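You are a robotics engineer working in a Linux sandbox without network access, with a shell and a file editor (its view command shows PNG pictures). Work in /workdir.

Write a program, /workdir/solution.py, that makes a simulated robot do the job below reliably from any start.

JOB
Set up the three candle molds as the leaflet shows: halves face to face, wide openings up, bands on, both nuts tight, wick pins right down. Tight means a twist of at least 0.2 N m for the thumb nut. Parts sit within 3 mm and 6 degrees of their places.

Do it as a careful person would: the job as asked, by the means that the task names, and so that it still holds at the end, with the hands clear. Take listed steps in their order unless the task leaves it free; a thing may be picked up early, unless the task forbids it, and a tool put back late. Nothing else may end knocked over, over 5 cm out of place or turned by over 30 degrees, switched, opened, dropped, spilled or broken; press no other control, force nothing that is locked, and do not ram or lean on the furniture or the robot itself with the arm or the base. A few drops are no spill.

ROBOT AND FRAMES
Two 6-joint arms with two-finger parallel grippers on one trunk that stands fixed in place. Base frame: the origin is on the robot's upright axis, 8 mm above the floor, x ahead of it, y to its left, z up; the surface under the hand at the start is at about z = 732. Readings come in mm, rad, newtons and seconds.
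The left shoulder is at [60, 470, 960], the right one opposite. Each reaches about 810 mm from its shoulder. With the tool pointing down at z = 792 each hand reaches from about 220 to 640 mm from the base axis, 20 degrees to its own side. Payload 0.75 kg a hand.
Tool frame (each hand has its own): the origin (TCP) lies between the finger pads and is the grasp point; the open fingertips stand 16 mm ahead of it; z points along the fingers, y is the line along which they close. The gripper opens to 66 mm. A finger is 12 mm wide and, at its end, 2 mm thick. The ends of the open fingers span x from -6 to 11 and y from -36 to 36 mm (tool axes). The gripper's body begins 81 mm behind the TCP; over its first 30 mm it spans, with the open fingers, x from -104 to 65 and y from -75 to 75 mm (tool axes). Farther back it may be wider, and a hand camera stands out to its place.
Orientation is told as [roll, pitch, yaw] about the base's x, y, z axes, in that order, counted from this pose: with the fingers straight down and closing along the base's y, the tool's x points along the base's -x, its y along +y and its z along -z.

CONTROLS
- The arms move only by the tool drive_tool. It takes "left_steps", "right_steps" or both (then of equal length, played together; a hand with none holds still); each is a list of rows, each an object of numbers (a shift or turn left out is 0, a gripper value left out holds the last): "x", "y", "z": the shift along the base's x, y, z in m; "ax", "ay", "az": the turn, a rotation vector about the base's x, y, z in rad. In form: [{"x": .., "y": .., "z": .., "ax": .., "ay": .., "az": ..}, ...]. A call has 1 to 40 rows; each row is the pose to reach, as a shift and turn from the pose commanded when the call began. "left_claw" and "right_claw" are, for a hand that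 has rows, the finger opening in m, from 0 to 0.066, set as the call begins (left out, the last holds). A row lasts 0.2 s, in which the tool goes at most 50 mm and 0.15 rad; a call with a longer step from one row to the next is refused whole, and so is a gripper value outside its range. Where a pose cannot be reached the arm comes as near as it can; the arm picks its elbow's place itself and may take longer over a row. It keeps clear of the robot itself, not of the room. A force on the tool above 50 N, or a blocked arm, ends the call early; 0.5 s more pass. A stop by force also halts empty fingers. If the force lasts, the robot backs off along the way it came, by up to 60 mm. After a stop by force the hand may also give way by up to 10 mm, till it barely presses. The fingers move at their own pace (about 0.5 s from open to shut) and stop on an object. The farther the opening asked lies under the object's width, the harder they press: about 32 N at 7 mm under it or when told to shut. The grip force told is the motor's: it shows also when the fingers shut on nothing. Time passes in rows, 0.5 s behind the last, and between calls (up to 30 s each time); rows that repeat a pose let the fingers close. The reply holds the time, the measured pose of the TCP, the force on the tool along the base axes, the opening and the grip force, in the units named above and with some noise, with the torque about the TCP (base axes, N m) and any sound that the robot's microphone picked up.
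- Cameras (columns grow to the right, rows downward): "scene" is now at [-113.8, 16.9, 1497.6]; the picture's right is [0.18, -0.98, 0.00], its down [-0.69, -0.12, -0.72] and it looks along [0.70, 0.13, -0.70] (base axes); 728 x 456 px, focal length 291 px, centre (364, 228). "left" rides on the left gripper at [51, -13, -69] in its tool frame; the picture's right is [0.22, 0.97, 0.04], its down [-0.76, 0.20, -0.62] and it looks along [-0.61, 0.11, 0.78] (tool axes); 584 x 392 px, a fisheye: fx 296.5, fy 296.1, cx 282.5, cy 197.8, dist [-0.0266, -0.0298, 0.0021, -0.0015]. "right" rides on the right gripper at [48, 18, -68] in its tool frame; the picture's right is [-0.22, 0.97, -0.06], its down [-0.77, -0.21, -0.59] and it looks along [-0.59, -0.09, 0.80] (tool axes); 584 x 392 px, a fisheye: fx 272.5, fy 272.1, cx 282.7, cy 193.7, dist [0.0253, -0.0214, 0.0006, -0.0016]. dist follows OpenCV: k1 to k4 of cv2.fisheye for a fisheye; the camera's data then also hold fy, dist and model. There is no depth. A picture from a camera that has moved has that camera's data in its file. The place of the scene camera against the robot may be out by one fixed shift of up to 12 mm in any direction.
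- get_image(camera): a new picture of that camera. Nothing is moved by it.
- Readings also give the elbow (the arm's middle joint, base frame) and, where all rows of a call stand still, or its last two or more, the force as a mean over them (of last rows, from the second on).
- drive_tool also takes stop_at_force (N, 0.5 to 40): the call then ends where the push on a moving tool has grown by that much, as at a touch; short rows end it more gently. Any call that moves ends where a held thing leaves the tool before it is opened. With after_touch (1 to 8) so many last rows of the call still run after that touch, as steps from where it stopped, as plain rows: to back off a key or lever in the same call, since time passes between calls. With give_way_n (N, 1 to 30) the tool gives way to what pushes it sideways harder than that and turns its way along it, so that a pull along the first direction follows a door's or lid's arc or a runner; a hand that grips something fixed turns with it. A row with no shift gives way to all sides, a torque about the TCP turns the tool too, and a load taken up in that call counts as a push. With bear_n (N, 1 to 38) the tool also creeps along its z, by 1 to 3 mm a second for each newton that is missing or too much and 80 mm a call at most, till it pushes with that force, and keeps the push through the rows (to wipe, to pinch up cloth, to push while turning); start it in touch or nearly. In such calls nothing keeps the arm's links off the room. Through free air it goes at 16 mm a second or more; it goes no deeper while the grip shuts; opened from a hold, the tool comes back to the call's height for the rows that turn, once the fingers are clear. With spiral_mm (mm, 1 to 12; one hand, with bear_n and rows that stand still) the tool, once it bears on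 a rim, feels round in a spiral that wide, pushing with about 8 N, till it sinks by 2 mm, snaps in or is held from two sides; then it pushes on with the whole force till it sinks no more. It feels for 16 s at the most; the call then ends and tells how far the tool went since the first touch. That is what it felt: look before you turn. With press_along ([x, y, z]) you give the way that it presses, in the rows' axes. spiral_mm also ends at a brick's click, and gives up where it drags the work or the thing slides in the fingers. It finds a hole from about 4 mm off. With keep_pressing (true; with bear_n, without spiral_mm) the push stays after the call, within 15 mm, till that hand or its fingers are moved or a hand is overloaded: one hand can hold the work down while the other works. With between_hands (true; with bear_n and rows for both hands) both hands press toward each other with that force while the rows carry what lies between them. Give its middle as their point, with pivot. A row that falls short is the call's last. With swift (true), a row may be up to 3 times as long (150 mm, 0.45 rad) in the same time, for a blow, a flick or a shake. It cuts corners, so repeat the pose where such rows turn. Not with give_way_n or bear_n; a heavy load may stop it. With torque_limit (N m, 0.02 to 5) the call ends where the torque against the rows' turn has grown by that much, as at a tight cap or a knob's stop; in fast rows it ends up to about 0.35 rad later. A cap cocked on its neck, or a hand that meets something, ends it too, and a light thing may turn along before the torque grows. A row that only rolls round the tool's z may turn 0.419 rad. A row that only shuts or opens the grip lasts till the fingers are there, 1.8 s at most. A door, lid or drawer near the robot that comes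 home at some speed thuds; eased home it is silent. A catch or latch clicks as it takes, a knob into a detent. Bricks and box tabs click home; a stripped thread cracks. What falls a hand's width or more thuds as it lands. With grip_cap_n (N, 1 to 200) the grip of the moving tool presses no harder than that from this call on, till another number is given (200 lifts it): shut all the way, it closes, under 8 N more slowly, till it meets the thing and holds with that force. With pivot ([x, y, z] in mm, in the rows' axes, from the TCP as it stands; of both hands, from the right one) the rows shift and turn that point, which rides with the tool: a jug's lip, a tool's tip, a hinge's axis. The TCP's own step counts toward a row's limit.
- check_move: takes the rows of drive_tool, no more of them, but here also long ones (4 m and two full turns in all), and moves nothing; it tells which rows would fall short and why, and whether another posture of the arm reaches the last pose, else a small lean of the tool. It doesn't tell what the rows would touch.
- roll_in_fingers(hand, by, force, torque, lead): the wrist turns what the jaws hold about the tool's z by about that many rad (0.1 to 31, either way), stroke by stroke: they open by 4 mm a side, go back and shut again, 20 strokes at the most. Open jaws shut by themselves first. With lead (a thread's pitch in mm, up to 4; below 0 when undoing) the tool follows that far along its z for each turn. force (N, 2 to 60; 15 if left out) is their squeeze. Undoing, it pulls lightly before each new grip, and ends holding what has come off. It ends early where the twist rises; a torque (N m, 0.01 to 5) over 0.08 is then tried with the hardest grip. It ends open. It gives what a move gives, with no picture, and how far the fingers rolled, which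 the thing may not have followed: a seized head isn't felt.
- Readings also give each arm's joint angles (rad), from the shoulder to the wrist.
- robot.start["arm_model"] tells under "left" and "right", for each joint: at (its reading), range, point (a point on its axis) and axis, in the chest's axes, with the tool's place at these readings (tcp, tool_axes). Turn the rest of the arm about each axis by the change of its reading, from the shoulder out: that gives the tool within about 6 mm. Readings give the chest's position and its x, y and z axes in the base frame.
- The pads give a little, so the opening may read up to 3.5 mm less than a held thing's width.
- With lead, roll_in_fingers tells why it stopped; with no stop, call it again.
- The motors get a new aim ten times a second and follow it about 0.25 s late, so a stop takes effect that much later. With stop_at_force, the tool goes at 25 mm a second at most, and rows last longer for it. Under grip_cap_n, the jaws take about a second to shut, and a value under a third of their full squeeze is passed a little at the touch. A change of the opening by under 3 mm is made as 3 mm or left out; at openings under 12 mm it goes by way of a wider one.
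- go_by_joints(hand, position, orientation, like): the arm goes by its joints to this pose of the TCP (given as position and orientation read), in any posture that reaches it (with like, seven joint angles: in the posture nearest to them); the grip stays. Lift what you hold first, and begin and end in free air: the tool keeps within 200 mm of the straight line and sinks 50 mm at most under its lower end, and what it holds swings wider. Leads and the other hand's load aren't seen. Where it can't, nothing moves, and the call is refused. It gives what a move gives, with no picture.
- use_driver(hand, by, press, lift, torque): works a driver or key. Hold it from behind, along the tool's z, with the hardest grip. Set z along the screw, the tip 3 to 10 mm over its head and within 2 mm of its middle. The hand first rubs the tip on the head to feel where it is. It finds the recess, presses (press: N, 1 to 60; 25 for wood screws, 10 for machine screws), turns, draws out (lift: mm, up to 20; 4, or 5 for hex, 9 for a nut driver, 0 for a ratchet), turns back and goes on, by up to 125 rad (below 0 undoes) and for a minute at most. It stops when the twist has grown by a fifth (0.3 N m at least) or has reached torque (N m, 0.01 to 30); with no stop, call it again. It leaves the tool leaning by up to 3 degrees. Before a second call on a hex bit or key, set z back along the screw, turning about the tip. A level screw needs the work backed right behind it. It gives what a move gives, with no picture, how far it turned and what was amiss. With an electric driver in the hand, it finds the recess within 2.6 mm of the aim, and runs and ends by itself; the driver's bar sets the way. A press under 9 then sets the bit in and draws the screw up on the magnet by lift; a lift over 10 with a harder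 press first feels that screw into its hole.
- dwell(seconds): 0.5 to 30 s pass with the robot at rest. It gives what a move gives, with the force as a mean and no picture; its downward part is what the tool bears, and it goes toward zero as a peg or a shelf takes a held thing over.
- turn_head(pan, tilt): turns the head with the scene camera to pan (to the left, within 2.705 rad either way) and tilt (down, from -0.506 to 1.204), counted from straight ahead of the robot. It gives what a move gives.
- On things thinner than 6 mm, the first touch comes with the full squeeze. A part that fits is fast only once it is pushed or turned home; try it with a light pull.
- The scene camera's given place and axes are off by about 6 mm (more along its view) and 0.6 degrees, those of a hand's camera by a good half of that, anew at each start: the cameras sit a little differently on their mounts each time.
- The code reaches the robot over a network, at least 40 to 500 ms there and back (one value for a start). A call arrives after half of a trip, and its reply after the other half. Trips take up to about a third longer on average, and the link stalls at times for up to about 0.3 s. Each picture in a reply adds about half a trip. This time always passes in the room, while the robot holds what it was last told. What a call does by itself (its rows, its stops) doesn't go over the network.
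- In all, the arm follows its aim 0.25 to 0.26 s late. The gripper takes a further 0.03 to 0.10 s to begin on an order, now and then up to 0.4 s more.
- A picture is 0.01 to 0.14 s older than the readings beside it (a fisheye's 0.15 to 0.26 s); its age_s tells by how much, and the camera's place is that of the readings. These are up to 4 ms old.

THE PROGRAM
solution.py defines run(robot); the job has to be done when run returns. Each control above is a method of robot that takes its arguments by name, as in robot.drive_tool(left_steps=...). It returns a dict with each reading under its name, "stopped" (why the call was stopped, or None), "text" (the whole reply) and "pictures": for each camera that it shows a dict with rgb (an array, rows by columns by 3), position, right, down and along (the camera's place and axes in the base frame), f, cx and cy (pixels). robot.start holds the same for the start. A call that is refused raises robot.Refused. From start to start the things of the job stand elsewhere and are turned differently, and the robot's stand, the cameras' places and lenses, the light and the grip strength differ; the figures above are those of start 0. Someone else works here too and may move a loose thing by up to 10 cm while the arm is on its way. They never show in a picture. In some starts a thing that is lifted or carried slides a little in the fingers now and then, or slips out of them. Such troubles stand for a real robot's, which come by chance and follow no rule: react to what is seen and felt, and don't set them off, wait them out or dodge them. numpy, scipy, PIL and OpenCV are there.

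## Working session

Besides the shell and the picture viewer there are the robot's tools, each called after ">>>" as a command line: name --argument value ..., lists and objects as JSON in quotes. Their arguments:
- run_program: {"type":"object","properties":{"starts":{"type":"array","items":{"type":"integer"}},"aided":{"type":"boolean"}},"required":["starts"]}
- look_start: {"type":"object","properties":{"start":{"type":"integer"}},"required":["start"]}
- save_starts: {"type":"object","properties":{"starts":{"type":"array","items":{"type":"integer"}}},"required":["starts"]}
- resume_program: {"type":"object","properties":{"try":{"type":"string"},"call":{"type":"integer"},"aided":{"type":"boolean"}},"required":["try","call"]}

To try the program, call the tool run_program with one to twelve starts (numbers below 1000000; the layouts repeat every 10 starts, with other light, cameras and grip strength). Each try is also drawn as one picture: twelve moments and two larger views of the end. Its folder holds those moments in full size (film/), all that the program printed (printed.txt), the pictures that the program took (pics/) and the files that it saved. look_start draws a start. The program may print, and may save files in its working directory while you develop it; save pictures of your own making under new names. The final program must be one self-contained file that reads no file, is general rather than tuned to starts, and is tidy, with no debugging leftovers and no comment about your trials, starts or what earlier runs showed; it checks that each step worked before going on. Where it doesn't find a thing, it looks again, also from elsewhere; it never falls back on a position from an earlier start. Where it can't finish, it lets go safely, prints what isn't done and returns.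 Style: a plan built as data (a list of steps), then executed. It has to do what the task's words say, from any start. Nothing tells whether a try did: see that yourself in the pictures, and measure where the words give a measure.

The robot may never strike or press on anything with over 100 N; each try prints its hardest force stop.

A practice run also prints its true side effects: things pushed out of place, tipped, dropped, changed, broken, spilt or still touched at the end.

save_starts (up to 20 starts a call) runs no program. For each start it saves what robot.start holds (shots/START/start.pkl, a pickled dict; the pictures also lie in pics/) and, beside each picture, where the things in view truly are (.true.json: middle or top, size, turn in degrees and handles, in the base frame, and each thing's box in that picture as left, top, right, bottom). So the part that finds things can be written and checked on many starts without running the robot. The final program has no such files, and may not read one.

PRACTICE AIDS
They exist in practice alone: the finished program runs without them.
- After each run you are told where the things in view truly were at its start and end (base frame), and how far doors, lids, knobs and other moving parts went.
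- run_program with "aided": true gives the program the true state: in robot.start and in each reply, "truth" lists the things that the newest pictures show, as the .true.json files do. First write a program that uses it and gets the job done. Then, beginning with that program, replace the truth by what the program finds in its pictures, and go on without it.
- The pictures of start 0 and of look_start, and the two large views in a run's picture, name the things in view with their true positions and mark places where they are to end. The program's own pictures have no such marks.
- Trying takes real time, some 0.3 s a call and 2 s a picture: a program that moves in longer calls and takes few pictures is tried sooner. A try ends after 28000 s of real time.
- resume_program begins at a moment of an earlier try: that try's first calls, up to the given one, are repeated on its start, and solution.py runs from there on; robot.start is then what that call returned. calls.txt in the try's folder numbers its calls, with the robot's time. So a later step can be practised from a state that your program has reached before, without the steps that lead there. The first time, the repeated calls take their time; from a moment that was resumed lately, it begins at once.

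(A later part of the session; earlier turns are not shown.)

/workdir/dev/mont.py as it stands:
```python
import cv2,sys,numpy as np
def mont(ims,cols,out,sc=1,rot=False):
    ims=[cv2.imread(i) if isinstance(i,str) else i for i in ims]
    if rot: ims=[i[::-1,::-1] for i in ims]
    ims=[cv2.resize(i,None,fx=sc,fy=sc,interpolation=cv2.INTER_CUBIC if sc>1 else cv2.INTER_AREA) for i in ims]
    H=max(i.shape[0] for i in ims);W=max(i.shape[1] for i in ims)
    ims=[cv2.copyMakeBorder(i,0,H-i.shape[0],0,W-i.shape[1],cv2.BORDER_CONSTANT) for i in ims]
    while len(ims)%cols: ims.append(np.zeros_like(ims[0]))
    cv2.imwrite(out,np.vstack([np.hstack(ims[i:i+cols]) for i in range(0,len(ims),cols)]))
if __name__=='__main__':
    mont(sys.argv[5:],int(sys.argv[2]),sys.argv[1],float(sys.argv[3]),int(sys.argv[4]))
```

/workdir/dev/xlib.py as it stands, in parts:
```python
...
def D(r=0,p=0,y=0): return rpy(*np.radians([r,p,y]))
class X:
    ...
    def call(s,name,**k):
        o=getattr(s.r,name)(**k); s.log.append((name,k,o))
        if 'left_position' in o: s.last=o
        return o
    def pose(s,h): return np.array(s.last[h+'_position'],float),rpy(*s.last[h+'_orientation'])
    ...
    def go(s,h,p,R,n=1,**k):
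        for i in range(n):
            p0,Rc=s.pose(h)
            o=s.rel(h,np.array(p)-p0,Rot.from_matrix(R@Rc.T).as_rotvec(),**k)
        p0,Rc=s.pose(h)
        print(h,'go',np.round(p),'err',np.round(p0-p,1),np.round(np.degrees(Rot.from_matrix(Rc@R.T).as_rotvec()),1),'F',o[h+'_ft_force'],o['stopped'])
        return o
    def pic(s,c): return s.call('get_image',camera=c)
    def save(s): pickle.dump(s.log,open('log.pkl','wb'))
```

View /workdir/v/a.png

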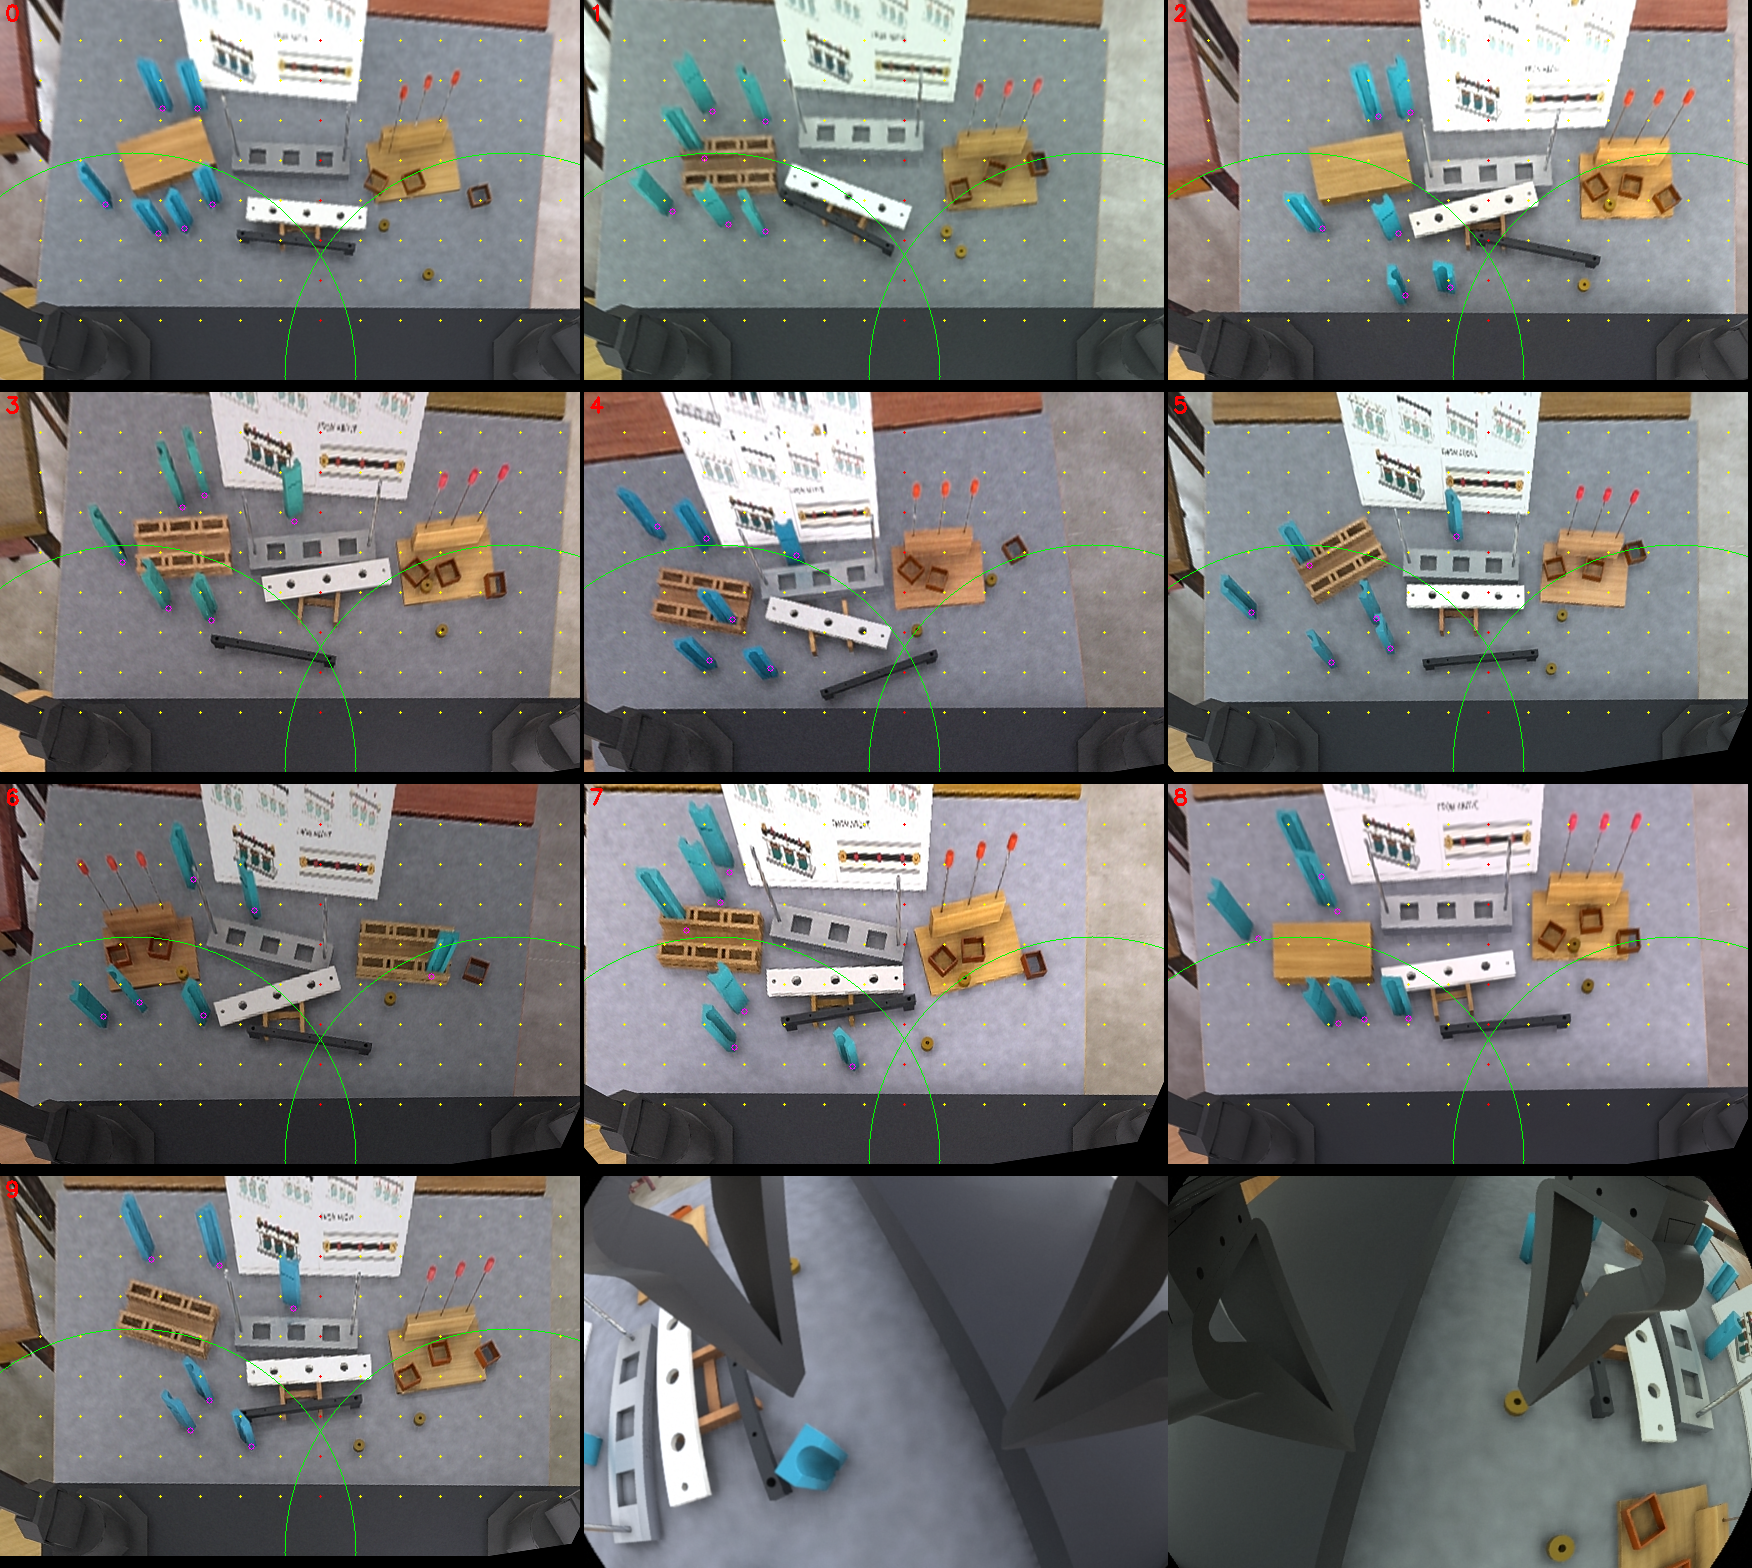

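```bash
cd /workdir; cat >> dev/xlib.py <<'E'
def L(lean,yaw,roll=0): return D(0,-lean,yaw)@Rot.from_rotvec([0,0,np.radians(roll)]).as_matrix()
def Rz(a): c,s=np.cos(a),np.sin(a); return np.array([[c,-s,0],[s,c,0],[0,0,1.]])
def Ry(a): c,s=np.cos(a),np.sin(a); return np.array([[c,0,s],[0,1.,0],[-s,0,c]])
SH={'left':np.array([60.,470,960]),'right':np.array([60.,-470,960])}
UP,FO,HA,BEND=305.85,300.,199.74,np.radians(11.227)
def fk(h,q):
    A=Rz(q[0]); B=A@Ry(q[1]+q[2]); R=B@Rz(q[3])@Ry(q[4])@Rz(q[5])
    return SH[h]+UP*(A@Ry(q[1]+BEND))[:,2]+FO*B[:,2]+HA*R[:,2],R
def ik(h,p,R):
    w=p-HA*R[:,2]-SH[h]; a=np.arctan2(w[1],w[0]); d=np.linalg.norm(w); el=np.arctan2(np.hypot(*w[:2]),w[2])
    u=el-np.arccos((UP*UP+d*d-FO*FO)/(2*UP*d)); f=el+np.arccos((FO*FO+d*d-UP*UP)/(2*FO*d))
    M=(Rz(a)@Ry(f)).T@R
    return np.array([a,u-BEND,f-u+BEND,np.arctan2(M[1,2],M[0,2]),np.arccos(M[2,2]),np.arctan2(M[2,1],-M[2,0])])
def rows_of(c,poses): return [dict(zip(('x','y','z','ax','ay','az'),map(float,np.r_[(p-c[0])/1000,Rot.from_matrix(R@c[1].T).as_rotvec()]))) for p,R in poses]
E
cat dev/xlib.py > solution.py; cat >> solution.py <<'E'
def run(robot):
    x=X(robot); rec=[]
    H=('left','right'); cmd={h:x.pose(h) for h in H}
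    def play(Q,tag):
        k={}
        for h in H:
            P=[fk(h,q) for q in Q[h]]; k[h+'_steps']=rows_of(cmd[h],P); cmd[h]=P[-1]
        o=x.call('drive_tool',**k); rec.append((tag,o['clock'],{h:(Q[h][-1],ik(h,*x.pose(h)),o[h+'_ft_force']+o[h+'_ft_torque']) for h in H}))
    def to(q1,n=15):
        play({h:[ik(h,*cmd[h])+(q1[h]-ik(h,*cmd[h]))*(i+1)/n for i in range(n)] for h in H},'go')
    try:
        for P in ({'left':([330,200,960],L(0,0)),'right':([400,-400,900],L(0,0))},{'left':([650,450,980],L(30,0)),'right':([300,0,900],L(10,60))}):
            q0={h:ik(h,np.array(P[h][0],float),P[h][1]) for h in H}; to(q0,25)
            for d in list(np.arange(0,.03,.004))+list(np.arange(.03,-.03,-.004))+list(np.arange(-.03,0.01,.004)):
                play({h:[q0[h]+d] for h in H},'step')
            for i in range(3): play({h:[q0[h]+d]*10 for h in H},'hold')
            for amp,per in((.02,2),(.02,4),(.01,2),(0.03,2)):
                for sg in (1,-1):
                    play({h:[q0[h]+sg*.04] for h in H},'off')
                    play({h:[q0[h]+amp*(1-i/12)*np.cos(2*np.pi*i/per) for i in range(13)] for h in H},f'dith{amp},{per}')
        b=robot.start['truth'][0]; s=b['size'][0]/300; a=np.radians(b['yaw']); u=np.array([np.cos(a),np.sin(a),0]); u*=np.sign(u[1])
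        c=np.array(b['centre']); c[2]=b['foot_top_z'][1]-30
        G={'left':(c+u*136*s,L(45,-30)),'right':(c-u*136*s,L(45,40))}
        for h in H: x.go(h,G[h][0]+[-30,0,90],G[h][1]); 
        for h in H: x.go(h,G[h][0],G[h][1],n=2,claw=40); x.pic(h)
        def both(d,n,**k):
            r=[dict(zip('xyz',map(float,np.array(d)/1000*(i+1)/n))) for i in range(n)]
            o=x.call('drive_tool',left_steps=r,right_steps=r,**k); t=x.pic('scene')['truth'][0]
            print(o['stopped'],[(o[h+'_position'],o[h+'_ft_force'],o[h+'_gripper_width'],o[h+'_grip_force']) for h in H],t['centre'],t['tilt'])
        both([0,0,0],5,left_claw=0,right_claw=0); both([0,0,30],5); both([0,0,50],8); x.pic('left')
        both([-150,-30,0],15);both([-160,-30,0],15); both([0,0,-60],8);both([0,0,-20],5)
        both([0,0,0],5,left_claw=0.04,right_claw=0.04); both([0,0,80],5)
    finally: x.save(); pickle.dump(rec,open('rec.pkl','wb'))
E
```

```text
(no output)
```

>>> run_program --starts '[0]' --aided true

```text
start 0: the program crashed; ended at 53 s after 41 calls; force stops 0; side effects: none; picture: runs/006_start0/film.png
truly, at the start (base frame, mm): mold base middle [582.0, 75.0, 803.0], turned -92.0 degrees; mold half middle [728.0, 307.0, 775.0], turned -81.0 degrees; mold half middle [488.0, 536.0, 775.0], turned 11.0 degrees; mold half middle [490.0, 269.0, 775.0], turned -49.0 degrees; mold half middle [728.0, 394.0, 775.0], turned -105.0 degrees; mold half middle [416.0, 403.0, 775.0], turned -94.0 degrees; mold half middle [429.0, 338.0, 775.0], turned -24.0 degrees; mold band middle [528.0, -135.0, 747.0], turned 62.0 degrees; wick pin middle [608.0, -167.0, 806.0], turned -91.0 degrees; mold band middle [529.0, -225.0, 747.0], turned -69.0 degrees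; wick pin middle [631.0, -218.0, 806.0], turned -80.0 degrees; mold band middle [500.0, -392.0, 739.0], turned 105.0 degrees; wick pin middle [640.0, -274.0, 806.0], turned -100.0 degrees; pouring plate middle [440.0, 36.0, 757.0], turned 85.0 degrees; pin bridge middle [372.0, 61.0, 752.0], turned 84.0 degrees; thumb nut middle [424.0, -155.0, 739.0], turned 19.0 degrees
truly, at the end (base frame, mm): mold base middle [582.0, 75.0, 803.0], turned -92.0 degrees; mold half middle [728.0, 307.0, 775.0], turned -81.0 degrees; mold half middle [488.0, 536.0, 775.0], turned 11.0 degrees; mold half middle [490.0, 269.0, 775.0], turned -49.0 degrees; mold half middle [728.0, 394.0, 775.0], turned -105.0 degrees; mold half middle [416.0, 403.0, 775.0], turned -94.0 degrees; mold half middle [429.0, 338.0, 775.0], turned -24.0 degrees; mold band middle [528.0, -135.0, 747.0], turned 62.0 degrees; wick pin middle [608.0, -167.0, 806.0], turned -91.0 degrees; mold band middle [529.0, -225.0, 747.0], turned -69.0 degrees; wick pin middle [631.0, -218.0, 806.0], turned -80.0 degrees; mold band middle [500.0, -392.0, 739.0], turned 105.0 degrees; wick pin middle [640.0, -274.0, 806.0], turned -100.0 degrees; pouring plate middle [440.0, 36.0, 757.0], turned 85.0 degrees; pin bridge middle [372.0, 61.0, 752.0], turned 84.0 degrees; thumb nut middle [424.0, -155.0, 739.0], turned 19.0 degrees
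Traceback (most recent call last):
  File "solution.py", line 63, in run
    play({h:[q0[h]+amp*(1-i/12)*np.cos(2*np.pi*i/per) for i in range(13)] for h in H},f'dith{amp},{per}')
    ~~~~^^^^^^^^^^^^^^^^^^^^^^^^^^^^^^^^^^^^^^^^^^^^^^^^^^^^^^^^^^^^^^^^^^^^^^^^^^^^^^^^^^^^^^^^^^^^^^^^^
  File "solution.py", line 51, in play
    o=x.call('drive_tool',**k); rec.append((tag,o['clock'],{h:(Q[h][-1],ik(h,*x.pose(h)),o[h+'_ft_force']+o[h+'_ft_torque']) for h in H}))
  File "solution.py", line 10, in call
    o=getattr(s.r,name)(**k); s.log.append((name,k,o))
Refused: row 1 steps farther than a row can; nothing moved
```

```bash
cd /workdir; python3 - <<'E'
import pickle,numpy as np
np.set_printoptions(precision=1,suppress=True,linewidth=220)
R=pickle.load(open('runs/006_start0/rec.pkl','rb'))
q0={h:R[0][2][h][0] for h in('left','right')}
for tag,t,d in R:
    print(tag,t,round((d['left'][0]-q0['left'])[0]*1000),*[np.round((d[h][1]-q0[h])*1000).astype(int) for h in d], d['left'][2][:3])
E
```

```text
go 5.8 0 [ 4 15 -8  4  9  3] [-1  1 -2  9 16 -9] [2.5, -2.5, -0.3]
step 6.8 0 [ 4 15 -8  4  9  3] [ -4  -1   2  13  10 -13] [1.9, -1.5, 0.4]
step 7.8 4 [ 4 13  0  6  7  2] [ -3   0   4  19  11 -13] [1.6, -2.0, 0.3]
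step 8.8 8 [ 6 13  3  5 12  4] [ 0  0  4 19 16 -9] [0.7, -0.3, -0.5]
step 9.8 12 [11 14 10  6 11  9] [ 1 -1 11 28 17 -2] [0.6, -1.6, 0.3]
step 10.8 16 [14 14 12 11 17 13] [ 7 -1 15 28 21  3] [0.6, -0.9, 1.0]
step 11.7 20 [18 14 20 18 17 15] [10  0 18 34 27  5] [-0.4, -0.8, 0.6]
step 12.7 24 [24 13 24 20 17 30] [16  2 24 34 26 13] [0.1, -0.4, 0.4]
step 13.9 28 [27 17 28 22 23 30] [18  6 28 41 35 14] [0.2, 0.5, 1.2]
step 14.8 30 [27 18 30 32 25 30] [21  7 31 41 35 20] [0.5, -0.4, 0.4]
step 15.8 26 [27 18 30 28 29 24] [20  9 31 41 37 19] [-1.3, 1.0, 0.0]
step 16.8 22 [26 18 29 22 26 23] [19  7 32 40 35  9] [-1.2, 0.9, -0.1]
step 17.8 18 [23 18 25 20 24 22] [17  9 29 33 33  8] [-1.4, 0.6, -1.1]
step 18.8 14 [18 18 20 17 21 16] [11  8 26 32 26  2] [-0.2, 0.5, -0.7]
step 19.8 10 [13 18 19 14 10 15] [ 6  8 20 32 24 -3] [0.8, -1.0, -0.3]
step 20.7 6 [ 8 12 18 12  5 10] [ 4  8 12 22 22 -2] [0.9, -0.1, -0.9]
step 21.8 2 [ 8 13 10  3  6  4] [ -4   5  10  22  17 -11] [-0.5, 0.5, -1.7]
step 22.9 -2 [ 2  9  6  2  3 -1] [ -6   0  10  13  11 -12] [0.2, 0.0, -1.6]
step 23.8 -6 [-4  6  1  2 -2 -8] [-12  -4   5  14   7 -16] [0.5, -0.4, -1.5]
step 24.8 -10 [ -9  -3   0  -5 -12 -11] [-12  -7   1   5   3 -20] [1.3, -1.0, -0.9]
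step 25.8 -14 [-10  -3  -5 -13 -11 -13] [-18 -10  -5   5   2 -26] [0.6, -1.7, -2.0]
step 26.9 -18 [-16  -7  -8 -13 -14 -18] [-19 -15  -8  -3  -1 -28] [1.0, -1.0, -1.5]
step 27.9 -22 [-19 -12 -10 -18 -22 -20] [-28 -19 -10   0  -7 -39] [0.0, -0.2, -1.4]
step 28.8 -26 [-24 -12 -20 -18 -19 -25] [-27 -23 -14 -10 -14 -36] [0.4, 0.1, -1.2]
step 29.8 -30 [-30 -18 -23 -23 -29 -31] [-36 -26 -19  -9 -17 -48] [1.2, -1.2, -0.8]
step 30.8 -26 [-29 -18 -23 -25 -30 -29] [-36 -26 -20  -9 -17 -48] [1.2, -2.1, 0.2]
step 31.8 -22 [-24 -19 -23 -23 -22 -24] [-31 -25 -21  -8 -13 -43] [1.8, -0.7, -0.9]
step 32.8 -18 [-20 -18 -21 -22 -21 -20] [-29 -26 -20  -2  -9 -35] [0.6, -1.4, 0.3]
step 33.7 -14 [-17 -19 -12 -16 -19 -17] [-21 -26 -17  -1  -5 -28] [0.8, 0.2, 0.5]
step 34.7 -10 [-14 -19 -12 -10 -16 -16] [-20 -26 -14   5  -5 -26] [-0.2, 0.2, -0.3]
step 35.7 -6 [ -9 -17  -8  -8 -11 -12] [-12 -25  -8   5  -1 -17] [-0.2, -0.1, 1.7]
step 36.6 -2 [ -2 -13  -5  -8  -6  -6] [-12 -24   0  11   0 -15] [0.1, -0.3, 1.0]
step 37.6 2 [ 2 -8 -1 -4 -1  5] [ -4 -18   4  15   5  -9] [-0.5, 0.5, 0.7]
step 38.6 6 [ 3 -5  3  7  4  5] [ -1 -12   6  19  15  -8] [0.5, -0.6, -0.3]
hold 41.4 6 [ 3 -5  4  7  4  6] [ -1 -11   5  19  17  -9] [-0.2, 0.1, -0.2]
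hold 44.1 6 [ 3 -5  4  7  4  6] [ -1 -11   5  19  17  -9] [-0.4, 0.6, 0.8]
hold 47.0 6 [ 3 -5  4  7  4  6] [ -1 -11   5  19  17  -9] [-0.5, 0.0, 0.3]
off 47.9 40 [42 26 35 33 38 44] [29 19 38 49 43 24] [-0.3, -0.6, 1.1]
dith0.02,2 51.3 0 [ 1  3  2  1 -1  3] [-4 -4  2 14 12 -9] [1.7, -2.6, -0.6]
off 52.3 -40 [-40 -25 -32 -34 -33 -41] [-44 -38 -27 -21 -27 -51] [1.6, -0.1, -0.5]
```

```bash
cd /workdir; python3 - <<'E'
s=open('solution.py').read()
a=s.index("            for d in list(np.arange(0,.03"); b=s.index("        b=robot.start['truth']")
s=s[:a]+'''            rng=np.random.default_rng(1); W=np.array([.006,.018,.010,.008,.008,.008])
            for amp,per,n in((1,2,8),(1,4,16),(1.5,2,12),(1,2,16),(0,2,4)):
                for j in range(6):
                    d=rng.normal(0,.005,6)
                    play({h:[q0[h]+d+amp*W*(1-i/n)*np.cos(2*np.pi*i/per) for i in range(n+1)] for h in H},f'dith{amp},{per},{n}')
            for j in range(16):
                play({h:[q0[h]+d+.001*j+W*.4] for h in H},'small')
'''+s[b:]
open('solution.py','w').write(s)
E
```

```text
(no output)
```

>>> run_program --starts '[0]' --aided true

```text
start 0: the program ran to its end; ended at 275 s after 121 calls; force stops 0; side effects: none; picture: runs/007_start0/film.png
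truly, at the start (base frame, mm): mold base middle [582.0, 75.0, 803.0], turned -92.0 degrees; mold half middle [728.0, 307.0, 775.0], turned -81.0 degrees; mold half middle [488.0, 536.0, 775.0], turned 11.0 degrees; mold half middle [490.0, 269.0, 775.0], turned -49.0 degrees; mold half middle [728.0, 394.0, 775.0], turned -105.0 degrees; mold half middle [416.0, 403.0, 775.0], turned -94.0 degrees; mold half middle [429.0, 338.0, 775.0], turned -24.0 degrees; mold band middle [528.0, -135.0, 747.0], turned 62.0 degrees; wick pin middle [608.0, -167.0, 806.0], turned -91.0 degrees; mold band middle [529.0, -225.0, 747.0], turned -69.0 degrees; wick pin middle [631.0, -218.0, 806.0], turned -80.0 degrees; mold band middle [500.0, -392.0, 739.0], turned 105.0 degrees; wick pin middle [640.0, -274.0, 806.0], turned -100.0 degrees; pouring plate middle [440.0, 36.0, 757.0], turned 85.0 degrees; pin bridge middle [372.0, 61.0, 752.0], turned 84.0 degrees; thumb nut middle [424.0, -155.0, 739.0], turned 19.0 degrees
truly, at the end (base frame, mm): mold base middle [281.0, 3.0, 803.0], turned -85.0 degrees; mold half middle [728.0, 307.0, 775.0], turned -81.0 degrees; mold half middle [488.0, 536.0, 775.0], turned 11.0 degrees; mold half middle [490.0, 269.0, 775.0], turned -49.0 degrees; mold half middle [728.0, 394.0, 775.0], turned -105.0 degrees; mold half middle [416.0, 403.0, 775.0], turned -94.0 degrees; mold half middle [429.0, 338.0, 775.0], turned -24.0 degrees; mold band middle [528.0, -135.0, 747.0], turned 62.0 degrees; wick pin middle [608.0, -167.0, 806.0], turned -91.0 degrees; mold band middle [529.0, -225.0, 747.0], turned -69.0 degrees; wick pin middle [631.0, -218.0, 806.0], turned -80.0 degrees; mold band middle [500.0, -392.0, 739.0], turned 105.0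 degrees; wick pin middle [640.0, -274.0, 806.0], turned -100.0 degrees; pouring plate middle [440.0, 36.0, 757.0], turned 85.0 degrees; pin bridge middle [372.0, 61.0, 752.0], turned 84.0 degrees; thumb nut middle [424.0, -155.0, 739.0], turned 19.0 degrees
left go [557. 205. 934.] err [-1.2  2.1 -8.9] [0.4 0.9 0.4] F [2.6, -0.8, -0.1] None
right go [547. -55. 934.] err [-4.2 -1.4 -7. ] [-1.   1.3 -0. ] F [-2.3, -1.6, 0.6] None
left go [587. 205. 844.] err [ 0.1 -0.6 -0.2] [-0.  -0.2 -0.2] F [-2.0, 0.2, 1.3] None
right go [577. -55. 844.] err [0.7 0.8 0. ] [ 0.4 -0.5 -0.1] F [-2.8, -3.1, -0.5] None
None [([588.4, 207.3, 844.2], [-4.2, 2.6, 3.6], 7.4, 32.2), ([573.8, -47.6, 845.6], [-4.6, -2.1, 1.6], 7.1, 31.9)] [582.0, 75.0, 804.0] 1
None [([581.5, 206.1, 847.1], [1.5, -1.9, -7.4], 7.4, 32.1), ([569.7, -49.5, 845.5], [0.9, 3.0, -5.5], 7.1, 32.0)] [576.0, 73.0, 805.0] 1
None [([583.3, 205.6, 895.3], [0.6, -1.2, -6.8], 7.4, 32.5), ([572.6, -50.3, 891.4], [1.1, 2.0, -5.4], 7.1, 32.2)] [578.0, 73.0, 853.0] 1
None [([441.0, 176.6, 912.0], [3.5, -3.5, -5.2], 7.4, 31.6), ([428.4, -81.8, 910.5], [1.2, 4.4, -4.9], 7.1, 31.9)] [435.0, 37.0, 870.0] 0
None [([281.6, 144.9, 922.3], [1.9, -4.4, -4.3], 7.1, 32.1), ([270.8, -113.5, 920.1], [1.3, 5.0, -5.6], 7.1, 32.0)] [279.0, 5.0, 881.0] 1
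None [([281.5, 145.6, 870.7], [-0.3, -1.6, -1.6], 7.1, 31.9), ([270.9, -114.9, 869.0], [-0.5, 0.0, -4.0], 7.1, 32.1)] [280.0, 7.0, 831.0] 3
None [([281.9, 144.9, 851.1], [-0.4, 1.0, 1.5], 7.4, 32.4), ([271.9, -116.0, 849.1], [-0.7, -0.9, -2.9], 7.1, 32.4)] [281.0, 7.0, 811.0] 3
None [([282.2, 143.7, 851.8], [-0.4, -0.6, -0.1], 40.3, 0.1), ([272.1, -115.5, 850.0], [-0.7, -0.4, 1.3], 40.3, 0.1)] [281.0, 3.0, 803.0] 0
None [([280.2, 147.8, 920.9], [0.0, 0.3, -2.0], 40.3, 0.1), ([271.8, -116.5, 921.5], [0.0, 0.6, -1.2], 40.3, 0.0)] [281.0, 3.0, 803.0] 0
```

```bash
cd /workdir; python3 - <<'E'
import pickle,numpy as np,sys
sys.path.insert(0,'dev')
from xlib import *
np.set_printoptions(precision=1,suppress=True,linewidth=220)
R=pickle.load(open('runs/007_start0/rec.pkl','rb'))
import itertools
for tag,g in itertools.groupby(R,lambda r:r[0]):
    g=list(g)
    if tag=='go': continue
    for h in('left','right'):
        e=np.array([d[h][1]-d[h][0] for _,_,d in g])*1000
        p=np.array([fk(h,d[h][1])[0]-fk(h,d[h][0])[0] for _,_,d in g])
        print(tag,h,e.mean(0),e.std(0),p.mean(0),p.std(0))
        if tag=='small' and h=='left': print((np.array([d[h][1]-g[0][2][h][1] for _,_,d in g])*1000).T)
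E
```

```text
dith1,2,8 left [ 0.7  4.5  3.7  1.1 -0.3 -0.4] [0.8 2.1 2.  0.8 2.  1.4] [-0.4  1.1 -2.8] [0.5 0.3 0.8]
dith1,2,8 right [ -6.2  -4.6   4.2  15.1  11.3 -12. ] [1.  1.8 1.3 1.3 0.8 2.6] [-3.5 -0.2  0.6] [0.4 0.3 0.7]
dith1,4,16 left [ 0.6 -1.5  3.4  2.   1.8 -1.2] [0.9 1.6 1.3 0.7 2.1 1.6] [-0.5  1.4 -0.4] [0.6 0.2 0.3]
dith1,4,16 right [ -6.8  -8.3   4.2  16.9   9.4 -15.2] [0.9 1.8 1.4 1.3 1.5 1.4] [-2.9 -0.   1.8] [0.4 0.3 0.3]
dith1.5,2,12 left [ 1.1 -0.3  4.3  1.5 -0.5 -0.9] [1.1 1.4 1.  1.6 2.5 3. ] [-0.3  1.3 -1.1] [0.4 0.4 0.8]
dith1.5,2,12 right [ -5.6  -7.6   4.6  15.5  10.2 -11.6] [1.5 1.2 0.9 1.5 1.5 3.1] [-3.3  0.1  1.5] [0.4 0.3 0.5]
dith1,2,16 left [ 0.2  0.8  4.1  1.4 -0.3 -0.2] [0.5 2.9 1.  1.1 1.5 2. ] [-0.6  1.  -1.5] [0.2 0.3 1.2]
dith1,2,16 right [ -6.1  -6.5   4.9  15.5  10.  -12.2] [1.3 3.  2.2 1.2 1.6 3. ] [-3.3 -0.1  1. ] [0.8 0.3 1.6]
dith0,2,4 left [ 1.9 -4.4  4.9  1.2 -1.5 -1.5] [2.9 2.5 4.1 2.6 3.3 3.5] [-0.1  1.5  0.3] [0.6 1.5 1.1]
dith0,2,4 right [ -4.7 -10.7   3.8  15.2  10.1 -13.1] [2.5 2.5 4.8 3.4 2.9 3.6] [-2.9  0.4  2.7] [1.5 0.8 1.4]
small left [ -1.5 -12.7   3.1  -0.1  -2.5  -3.7] [1.1 1.7 1.3 1.5 2.1 1.3] [-0.6 -0.2  3.9] [0.4 0.4 0.4]
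[[ 0.   0.2  1.7  1.3  1.5  4.7  4.7  5.4  5.6  5.3  8.3  9.4  9.9  9.1 11.2 12.2]
 [ 0.  -0.1 -0.1  1.9  1.5  4.   4.   4.4  3.8  6.3  5.1  5.9  7.4  8.2  8.7 10.7]
 [ 0.   0.5  2.2  2.   3.3  5.6  5.6  8.  10.6  9.1 11.1 14.  14.9 15.1 15.4 15. ]
 [ 0.   0.   0.   5.2  5.2  5.4  5.4  9.3 10.  10.9 11.   9.6 14.2 16.4 16.5 15.3]
 [ 0.  -0.4 -2.1 -1.8 -2.7 -0.5 -0.5  1.6  0.4  7.1  6.3  6.8  5.8  8.4  7.5 12.9]
 [ 0.   1.2  2.7  0.7  0.9  6.2  6.2  7.7  7.7  7.3 10.2 11.8 12.9 10.5 12.5 15.1]]
small right [ -7.4 -19.3   1.   13.3   4.1 -15.9] [1.1 0.9 1.6 2.4 1.7 1.9] [ 0.1 -0.2  6.4] [0.4 0.4 0.2]
dith1,2,8 left [  6.3  12.6   8.9 -20.3  -2.1  18.9] [0.4 4.9 0.9 2.6 2.3 2.9] [ -1.4   0.6 -10.7] [0.6 0.4 2.8]
dith1,2,8 right [ -4.4   8.4   2.   16.    5.4 -13.2] [1.1 4.7 1.3 1.2 2.  2.3] [-1.5 -1.7 -5.2] [0.7 0.3 2.4]
dith1,4,16 left [  5.5  10.1   7.  -19.4  -0.4  17.6] [0.7 3.  0.7 1.6 2.9 2.1] [-1.3  0.2 -8.8] [0.5 0.5 1.9]
dith1,4,16 right [ -5.5   9.6   2.   15.6   6.4 -12. ] [0.9 3.7 1.7 1.2 2.2 2.4] [-1.  -2.2 -5.9] [0.4 0.5 2.3]
dith1.5,2,12 left [  6.3  11.2   9.6 -19.4  -2.5  17.5] [0.6 1.5 2.5 2.5 2.8 3. ] [ -1.5   0.8 -10.2] [0.6 0.4 1.6]
dith1.5,2,12 right [ -5.    9.9   1.4  16.4   6.6 -12.7] [0.8 2.6 2.  0.9 4.1 2. ] [-1.3 -2.  -5.9] [0.7 0.4 0.9]
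dith1,2,16 left [  4.9  11.8   8.3 -17.5  -2.8  15.8] [1.1 4.2 1.2 2.5 1.5 3.3] [ -1.1   0.2 -10. ] [0.5 0.6 2.2]
dith1,2,16 right [ -5.1  12.   -1.   16.9   6.9 -12.2] [1.2 3.8 1.9 0.5 3.  2. ] [-1.1 -1.5 -6.3] [0.6 0.3 1.9]
dith0,2,4 left [  4.7   8.7   5.3 -15.1   1.1  16. ] [2.  2.5 2.7 3.2 3.1 4.4] [-1.2  0.4 -7.4] [0.6 1.2 1.8]
dith0,2,4 right [ -5.    8.8  -2.8  17.8  10.2 -13.4] [2.6 2.4 3.6 3.6 3.7 4.1] [-1.3 -1.3 -4.1] [1.2 1.1 1.5]
small left [  3.1  -4.6   8.5 -20.4  -3.1  14.5] [1.  1.7 3.  3.2 2.7 3.4] [-1.5 -1.4 -0.4] [0.5 0.6 0.8]
[[ 0.   0.8  0.3  0.1  2.3  3.9  4.3  6.7  7.4  7.8 10.5 10.1 10.1 12.6 13.3 15.9]
 [ 0.  -0.4 -1.7 -1.1  1.7  0.4  0.1  3.   3.2  3.2  3.9  6.9  6.9  7.  10.3  9.9]
 [ 0.   3.8 13.4 12.  12.  13.8 14.9 15.3 19.8 19.9 18.  21.2 21.2 19.8 20.4 21.5]
 [ 0.  -1.7 -1.4 -0.  -1.6 -2.5 -2.8 -2.3 -1.5 -1.8 -1.9  5.4  5.4  5.1  4.9  6. ]
 [ 0.  -1.4 -8.7 -6.9  0.4 -0.2 -1.  -2.2  1.   1.   3.1  7.   7.   6.2  8.3  7.6]
 [ 0.   3.5  2.8  3.5  8.1 10.1 10.6 13.3 15.2 15.7 19.9 19.6 19.6 20.2 24.5 26.2]]
small right [ -8.4  -6.6   2.8  15.5   0.3 -14.5] [0.9 2.3 3.8 1.6 2.8 3. ] [ 1.2 -1.1  2.6] [0.4 0.6 0.6]
```

```bash
cd /workdir; ls -l --time-style=full-iso runs/007_start0/ | cut -c30-; cat dev/xlib.py > solution.py; cat >> solution.py <<'E'
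def run(robot):
    x=X(robot); rng=np.random.default_rng(int(robot.start['left_position'][0]))
    T=robot.start['truth']; z0=T[0]['foot_top_z'][0]; B=np.array(T[0]['centre'])
    def jgo(h,q1,**k):
        c=x.pose(h); q0=ik(h,*c); n=int(np.abs(q1-q0).max()/0.1)+1
        while True:
            P=[c]+[fk(h,q0+(q1-q0)*(i+1)/n) for i in range(n)]
            if all(np.linalg.norm(a[0]-b[0])<45 and Rot.from_matrix(a[1]@b[1].T).magnitude()<.14 for a,b in zip(P,P[1:])): break
            n+=1
        for i in range(0,n,38):
            Q=P[i+1:i+39]; k[h+'_steps']=rows_of(P[i],Q+Q[-1:]); o=x.call('drive_tool',**k)
            if o['stopped']: print(o['stopped'])
    try:
        for h,o,sg in (('left','right',1),('right','left',-1)):
            jgo(o,ik(o,np.array([300,-sg*550,1050.]),L(0,0))); x.pic('scene'); n=0
            while n<26:
                p=np.array([rng.uniform(280,560),sg*rng.uniform(-50,420),z0+rng.uniform(190,260)])
                if n>=22: p=np.array([rng.uniform(600,680),sg*rng.uniform(150,420),z0+rng.uniform(200,230)])
                tgt=B+[-80,sg*100*rng.uniform(0,1),0]
                az=np.degrees(np.arctan2(*(tgt-p)[1::-1])); rad=np.arctan2(*(p-SH[h])[1::-1])
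                R=Rot.from_rotvec(np.radians(rng.uniform(-5,25) if n<22 else rng.uniform(30,45))*np.array([np.sin(rad),-np.cos(rad),0])).as_matrix()@L(rng.uniform(-15,5),az+rng.uniform(-40,40))
                with np.errstate(all='ignore'): q=ik(h,p,R)
                if not np.isfinite(q).all() or q[2]<.55 or abs(q[5])>2.9 or q[4]>2.1 or q[1]>1.1: continue
                jgo(h,q,**{h+'_claw':[.066,.066,.05,.066,.035,.066,.02,.066,0.0,.066][n%10]}); x.pic(h)
                if n in (0,5,9):
                    for d in (.08,-.08):
                        jgo(h,q+d*np.array([1,-.5,.7,1,1,1])); jgo(h,q); x.pic(h)
                n+=1
    finally: x.save()
E
```

```text
2632 1970-01-01 00:00:00.000000000 +0000 calls.txt
4096 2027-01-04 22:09:16.718505356 +0000 film
5291 1970-01-01 00:00:00.000000000 +0000 film.png
0052 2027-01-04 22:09:06.994504891 +0000 log.pkl
4096 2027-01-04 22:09:06.978918496 +0000 pics
1594 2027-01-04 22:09:06.986504891 +0000 printed.txt
3477 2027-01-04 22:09:07.000783698 +0000 rec.pkl
4772 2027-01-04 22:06:45.892148971 +0000 solution.py
```

>>> run_program --starts '[0,3,5,8]' --aided true

```text
start 0: the program ran to its end; ended at 262 s after 147 calls; force stops 0; side effects: none; picture: runs/008_start0/film.png
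truly, at the start (base frame, mm): mold base middle [582.0, 75.0, 803.0], turned -92.0 degrees; mold half middle [728.0, 307.0, 775.0], turned -81.0 degrees; mold half middle [488.0, 536.0, 775.0], turned 11.0 degrees; mold half middle [490.0, 269.0, 775.0], turned -49.0 degrees; mold half middle [728.0, 394.0, 775.0], turned -105.0 degrees; mold half middle [416.0, 403.0, 775.0], turned -94.0 degrees; mold half middle [429.0, 338.0, 775.0], turned -24.0 degrees; mold band middle [528.0, -135.0, 747.0], turned 62.0 degrees; wick pin middle [608.0, -167.0, 806.0], turned -91.0 degrees; mold band middle [529.0, -225.0, 747.0], turned -69.0 degrees; wick pin middle [631.0, -218.0, 806.0], turned -80.0 degrees; mold band middle [500.0, -392.0, 739.0], turned 105.0 degrees; wick pin middle [640.0, -274.0, 806.0], turned -100.0 degrees; pouring plate middle [440.0, 36.0, 757.0], turned 85.0 degrees; pin bridge middle [372.0, 61.0, 752.0], turned 84.0 degrees; thumb nut middle [424.0, -155.0, 739.0], turned 19.0 degrees
truly, at the end (base frame, mm): mold base middle [582.0, 75.0, 803.0], turned -92.0 degrees; mold half middle [728.0, 307.0, 775.0], turned -81.0 degrees; mold half middle [488.0, 536.0, 775.0], turned 11.0 degrees; mold half middle [490.0, 269.0, 775.0], turned -49.0 degrees; mold half middle [728.0, 394.0, 775.0], turned -105.0 degrees; mold half middle [416.0, 403.0, 775.0], turned -94.0 degrees; mold half middle [429.0, 338.0, 775.0], turned -24.0 degrees; mold band middle [528.0, -135.0, 747.0], turned 62.0 degrees; wick pin middle [608.0, -167.0, 806.0], turned -91.0 degrees; mold band middle [529.0, -225.0, 747.0], turned -69.0 degrees; wick pin middle [631.0, -218.0, 806.0], turned -80.0 degrees; mold band middle [500.0, -392.0, 739.0], turned 105.0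 degrees; wick pin middle [640.0, -274.0, 806.0], turned -100.0 degrees; pouring plate middle [440.0, 36.0, 757.0], turned 85.0 degrees; pin bridge middle [372.0, 61.0, 752.0], turned 84.0 degrees; thumb nut middle [424.0, -155.0, 739.0], turned 19.0 degrees

start 3: the program ran to its end; ended at 201 s after 145 calls; force stops 0; side effects: none; picture: runs/008_start3/film.png
truly, at the start (base frame, mm): mold base middle [568.0, 20.0, 815.0], turned -86.0 degrees; mold half middle [741.0, 288.0, 786.0], turned 16.0 degrees; mold half middle [677.0, 63.0, 786.0], turned 120.0 degrees; mold half middle [460.0, 380.0, 786.0], turned 176.0 degrees; mold half middle [712.0, 343.0, 786.0], turned -170.0 degrees; mold half middle [575.0, 493.0, 786.0], turned 16.0 degrees; mold half middle [430.0, 272.0, 786.0], turned -22.0 degrees; mold band middle [517.0, -232.0, 755.0], turned 42.0 degrees; wick pin middle [590.0, -243.0, 818.0], turned -83.0 degrees; mold band middle [515.0, -309.0, 755.0], turned -159.0 degrees; wick pin middle [598.0, -304.0, 818.0], turned -83.0 degrees; mold band middle [487.0, -425.0, 753.0], turned -168.0 degrees; wick pin middle [606.0, -364.0, 818.0], turned -83.0 degrees; pouring plate middle [490.0, -15.0, 765.0], turned -82.0 degrees; pin bridge middle [327.0, 113.0, 753.0], turned 80.0 degrees; thumb nut middle [481.0, -257.0, 755.0], turned 123.0 degrees
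truly, at the end (base frame, mm): mold base middle [568.0, 20.0, 815.0], turned -86.0 degrees; mold half middle [741.0, 288.0, 786.0], turned 16.0 degrees; mold half middle [677.0, 63.0, 786.0], turned 120.0 degrees; mold half middle [460.0, 380.0, 786.0], turned 176.0 degrees; mold half middle [712.0, 343.0, 786.0], turned -170.0 degrees; mold half middle [575.0, 493.0, 786.0], turned 16.0 degrees; mold half middle [430.0, 272.0, 786.0], turned -22.0 degrees; mold band middle [517.0, -232.0, 755.0], turned 42.0 degrees; wick pin middle [590.0, -243.0, 818.0], turned -83.0 degrees; mold band middle [515.0, -309.0, 755.0], turned -159.0 degrees; wick pin middle [598.0, -304.0, 818.0], turned -83.0 degrees; mold band middle [487.0, -425.0, 753.0], turned -168.0 degrees; wick pin middle [606.0, -364.0, 818.0], turned -83.0 degrees; pouring plate middle [490.0, -15.0, 765.0], turned -82.0 degrees; pin bridge middle [327.0, 113.0, 753.0], turned 80.0 degrees; thumb nut middle [481.0, -257.0, 755.0], turned 123.0 degrees

start 5: the program ran to its end; ended at 242 s after 144 calls; force stops 0; side effects: none; picture: runs/008_start5/film.png
truly, at the start (base frame, mm): mold base middle [546.0, 66.0, 805.0], turned -93.0 degrees; mold half middle [325.0, 392.0, 778.0], turned -158.0 degrees; mold half middle [449.0, 591.0, 778.0], turned -2.0 degrees; mold half middle [359.0, 243.0, 778.0], turned -175.0 degrees; mold half middle [566.0, 446.0, 785.0], turned -61.0 degrees; mold half middle [639.0, 79.0, 778.0], turned -146.0 degrees; mold half middle [433.0, 278.0, 778.0], turned 176.0 degrees; mold band middle [538.0, -162.0, 749.0], turned 104.0 degrees; wick pin middle [590.0, -187.0, 807.0], turned -94.0 degrees; mold band middle [534.0, -257.0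, 749.0], turned 76.0 degrees; wick pin middle [585.0, -243.0, 807.0], turned -94.0 degrees; mold band middle [577.0, -358.0, 747.0], turned 112.0 degrees; wick pin middle [581.0, -299.0, 807.0], turned -94.0 degrees; pouring plate middle [462.0, 55.0, 761.0], turned -91.0 degrees; pin bridge middle [317.0, 20.0, 748.0], turned -85.0 degrees; thumb nut middle [427.0, -181.0, 742.0], turned -109.0 degrees
truly, at the end (base frame, mm): mold base middle [546.0, 66.0, 805.0], turned -93.0 degrees; mold half middle [325.0, 392.0, 778.0], turned -158.0 degrees; mold half middle [449.0, 591.0, 778.0], turned -2.0 degrees; mold half middle [359.0, 243.0, 778.0], turned -175.0 degrees; mold half middle [566.0, 446.0, 785.0], turned -61.0 degrees; mold half middle [639.0, 79.0, 778.0], turned -146.0 degrees; mold half middle [433.0, 278.0, 778.0], turned 176.0 degrees; mold band middle [538.0, -162.0, 749.0], turned 104.0 degrees; wick pin middle [590.0, -187.0, 807.0], turned -94.0 degrees; mold band middle [534.0, -257.0, 749.0], turned 76.0 degrees; wick pin middle [585.0, -243.0, 807.0], turned -94.0 degrees; mold band middle [577.0, -358.0, 747.0], turned 112.0 degrees; wick pin middle [581.0, -299.0, 807.0], turned -94.0 degrees; pouring plate middle [462.0, 55.0, 761.0], turned -91.0 degrees; pin bridge middle [317.0, 20.0, 748.0], turned -85.0 degrees; thumb nut middle [427.0, -181.0, 742.0], turned -109.0 degrees

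start 8: the program ran to its end; ended at 200 s after 144 calls; force stops 0; side effects: none; picture: runs/008_start8/film.png
truly, at the start (base frame, mm): mold base middle [635.0, 86.0, 822.0], turned 90.0 degrees; mold half middle [613.0, 574.0, 792.0], turned 164.0 degrees; mold half middle [768.0, 416.0, 792.0], turned -89.0 degrees; mold half middle [414.0, 198.0, 792.0], turned -94.0 degrees; mold half middle [681.0, 377.0, 792.0], turned -103.0 degrees; mold half middle [411.0, 309.0, 792.0], turned -110.0 degrees; mold half middle [401.0, 373.0, 792.0], turned 167.0 degrees; mold band middle [575.0, -164.0, 761.0], turned 147.0 degrees; wick pin middle [672.0, -176.0, 825.0], turned -91.0 degrees; mold band middle [610.0, -258.0, 761.0], turned 95.0 degrees; wick pin middle [672.0, -238.0, 825.0], turned -91.0 degrees; mold band middle [561.0, -346.0, 761.0], turned 94.0 degrees; wick pin middle [671.0, -300.0, 825.0], turned -91.0 degrees; pouring plate middle [485.0, 82.0, 771.0], turned -83.0 degrees; pin bridge middle [364.0, -50.0, 759.0], turned -86.0 degrees; thumb nut middle [550.0, -216.0, 761.0], turned -112.0 degrees
truly, at the end (base frame, mm): mold base middle [635.0, 86.0, 822.0], turned 90.0 degrees; mold half middle [613.0, 574.0, 792.0], turned 164.0 degrees; mold half middle [768.0, 416.0, 792.0], turned -89.0 degrees; mold half middle [414.0, 198.0, 792.0], turned -94.0 degrees; mold half middle [681.0, 377.0, 792.0], turned -103.0 degrees; mold half middle [411.0, 309.0, 792.0], turned -110.0 degrees; mold half middle [401.0, 373.0, 792.0], turned 167.0 degrees; mold band middle [575.0, -164.0, 761.0], turned 147.0 degrees; wick pin middle [672.0, -176.0, 825.0], turned -91.0 degrees; mold band middle [610.0, -258.0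, 761.0], turned 95.0 degrees; wick pin middle [672.0, -238.0, 825.0], turned -91.0 degrees; mold band middle [561.0, -346.0, 761.0], turned 94.0 degrees; wick pin middle [671.0, -300.0, 825.0], turned -91.0 degrees; pouring plate middle [485.0, 82.0, 771.0], turned -83.0 degrees; pin bridge middle [364.0, -50.0, 759.0], turned -86.0 degrees; thumb nut middle [550.0, -216.0, 761.0], turned -112.0 degrees
```

```bash
cd /workdir; cat dev/xlib.py > solution.py; cat >> solution.py <<'E'
def run(robot):
    x=X(robot)
    try:
        x.go('right',[300,-300,1000],L(0,0))
        x.go('left',[330,380,900],L(0,0))
        x.go('left',[300,365,850],L(15,60)); x.pic('left')
        x.go('left',[300,365,900],L(0,0))
        x.go('left',[325,238,850],L(15,0)); x.pic('left')
        x.go('left',[325,238,930],L(15,0))
        x.go('left',[520,205,900],L(30,-25)); x.pic('left')
        x.go('left',[535,198,870],L(35,-25)); x.pic('left')
        x.go('left',[420,300,1000],L(15,0))
        x.go('right',[285,-140,850],L(0,50))
        x.go('right',[290,-135,790],L(10,60)); x.pic('right')
        x.go('right',[350,-200,920],L(10,20))
        x.go('right',[560,-250,885],L(30,20)); x.pic('right')
        x.go('right',[560,-250,930],L(30,20))
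        x.go('right',[585,-243,900],L(10,20)); x.pic('right')
        x.go('right',[450,-200,930],L(10,20))
        x.go('right',[395,-200,790],L(25,30)); x.pic('right')
    finally: x.save()
E
sed -i "s/        print(h,'go'.*/        pass/" solution.py
```

```text
(no output)
```

>>> run_program --starts '[15]' --aided true

```text
start 15: the program ran to its end; ended at 34 s after 25 calls; force stops 0; side effects: none; picture: runs/009_start15/film.png
truly, at the start (base frame, mm): mold base middle [546.0, 67.0, 805.0], turned -93.0 degrees; mold half middle [325.0, 392.0, 778.0], turned -158.0 degrees; mold half middle [449.0, 591.0, 778.0], turned -2.0 degrees; mold half middle [359.0, 243.0, 778.0], turned -175.0 degrees; mold half middle [566.0, 446.0, 785.0], turned -61.0 degrees; mold half middle [639.0, 79.0, 778.0], turned -146.0 degrees; mold half middle [433.0, 278.0, 778.0], turned 176.0 degrees; mold band middle [538.0, -162.0, 749.0], turned 104.0 degrees; wick pin middle [590.0, -187.0, 807.0], turned -94.0 degrees; mold band middle [534.0, -257.0, 749.0], turned 76.0 degrees; wick pin middle [585.0, -243.0, 807.0], turned -94.0 degrees; mold band middle [577.0, -358.0, 747.0], turned 112.0 degrees; wick pin middle [581.0, -299.0, 807.0], turned -94.0 degrees; pouring plate middle [462.0, 56.0, 761.0], turned -91.0 degrees; pin bridge middle [317.0, 20.0, 748.0], turned -85.0 degrees; thumb nut middle [427.0, -181.0, 742.0], turned -109.0 degrees
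truly, at the end (base frame, mm): mold base middle [546.0, 67.0, 805.0], turned -93.0 degrees; mold half middle [325.0, 392.0, 778.0], turned -158.0 degrees; mold half middle [449.0, 591.0, 778.0], turned -2.0 degrees; mold half middle [359.0, 243.0, 778.0], turned -175.0 degrees; mold half middle [566.0, 446.0, 785.0], turned -61.0 degrees; mold half middle [639.0, 79.0, 778.0], turned -146.0 degrees; mold half middle [433.0, 278.0, 778.0], turned 176.0 degrees; mold band middle [538.0, -162.0, 749.0], turned 104.0 degrees; wick pin middle [590.0, -187.0, 807.0], turned -94.0 degrees; mold band middle [534.0, -257.0, 749.0], turned 76.0 degrees; wick pin middle [585.0, -243.0, 807.0], turned -94.0 degrees; mold band middle [577.0, -358.0, 747.0], turned 112.0 degrees; wick pin middle [581.0, -299.0, 807.0], turned -94.0 degrees; pouring plate middle [462.0, 56.0, 761.0], turned -91.0 degrees; pin bridge middle [317.0, 20.0, 748.0], turned -85.0 degrees; thumb nut middle [427.0, -181.0, 742.0], turned -109.0 degrees
```

```bash
cd /workdir; python3 - <<'E'
import sys,glob,cv2
sys.path.insert(0,'dev')
from mont import mont
F=[f for f in sorted(glob.glob('runs/009_start15/pics/*.png')) if '/000_' not in f]
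mont([cv2.imread(f)[0:330,150:440] for f in F],4,'v/a.png',1.7,True)
E
```

```text
(no output)
```

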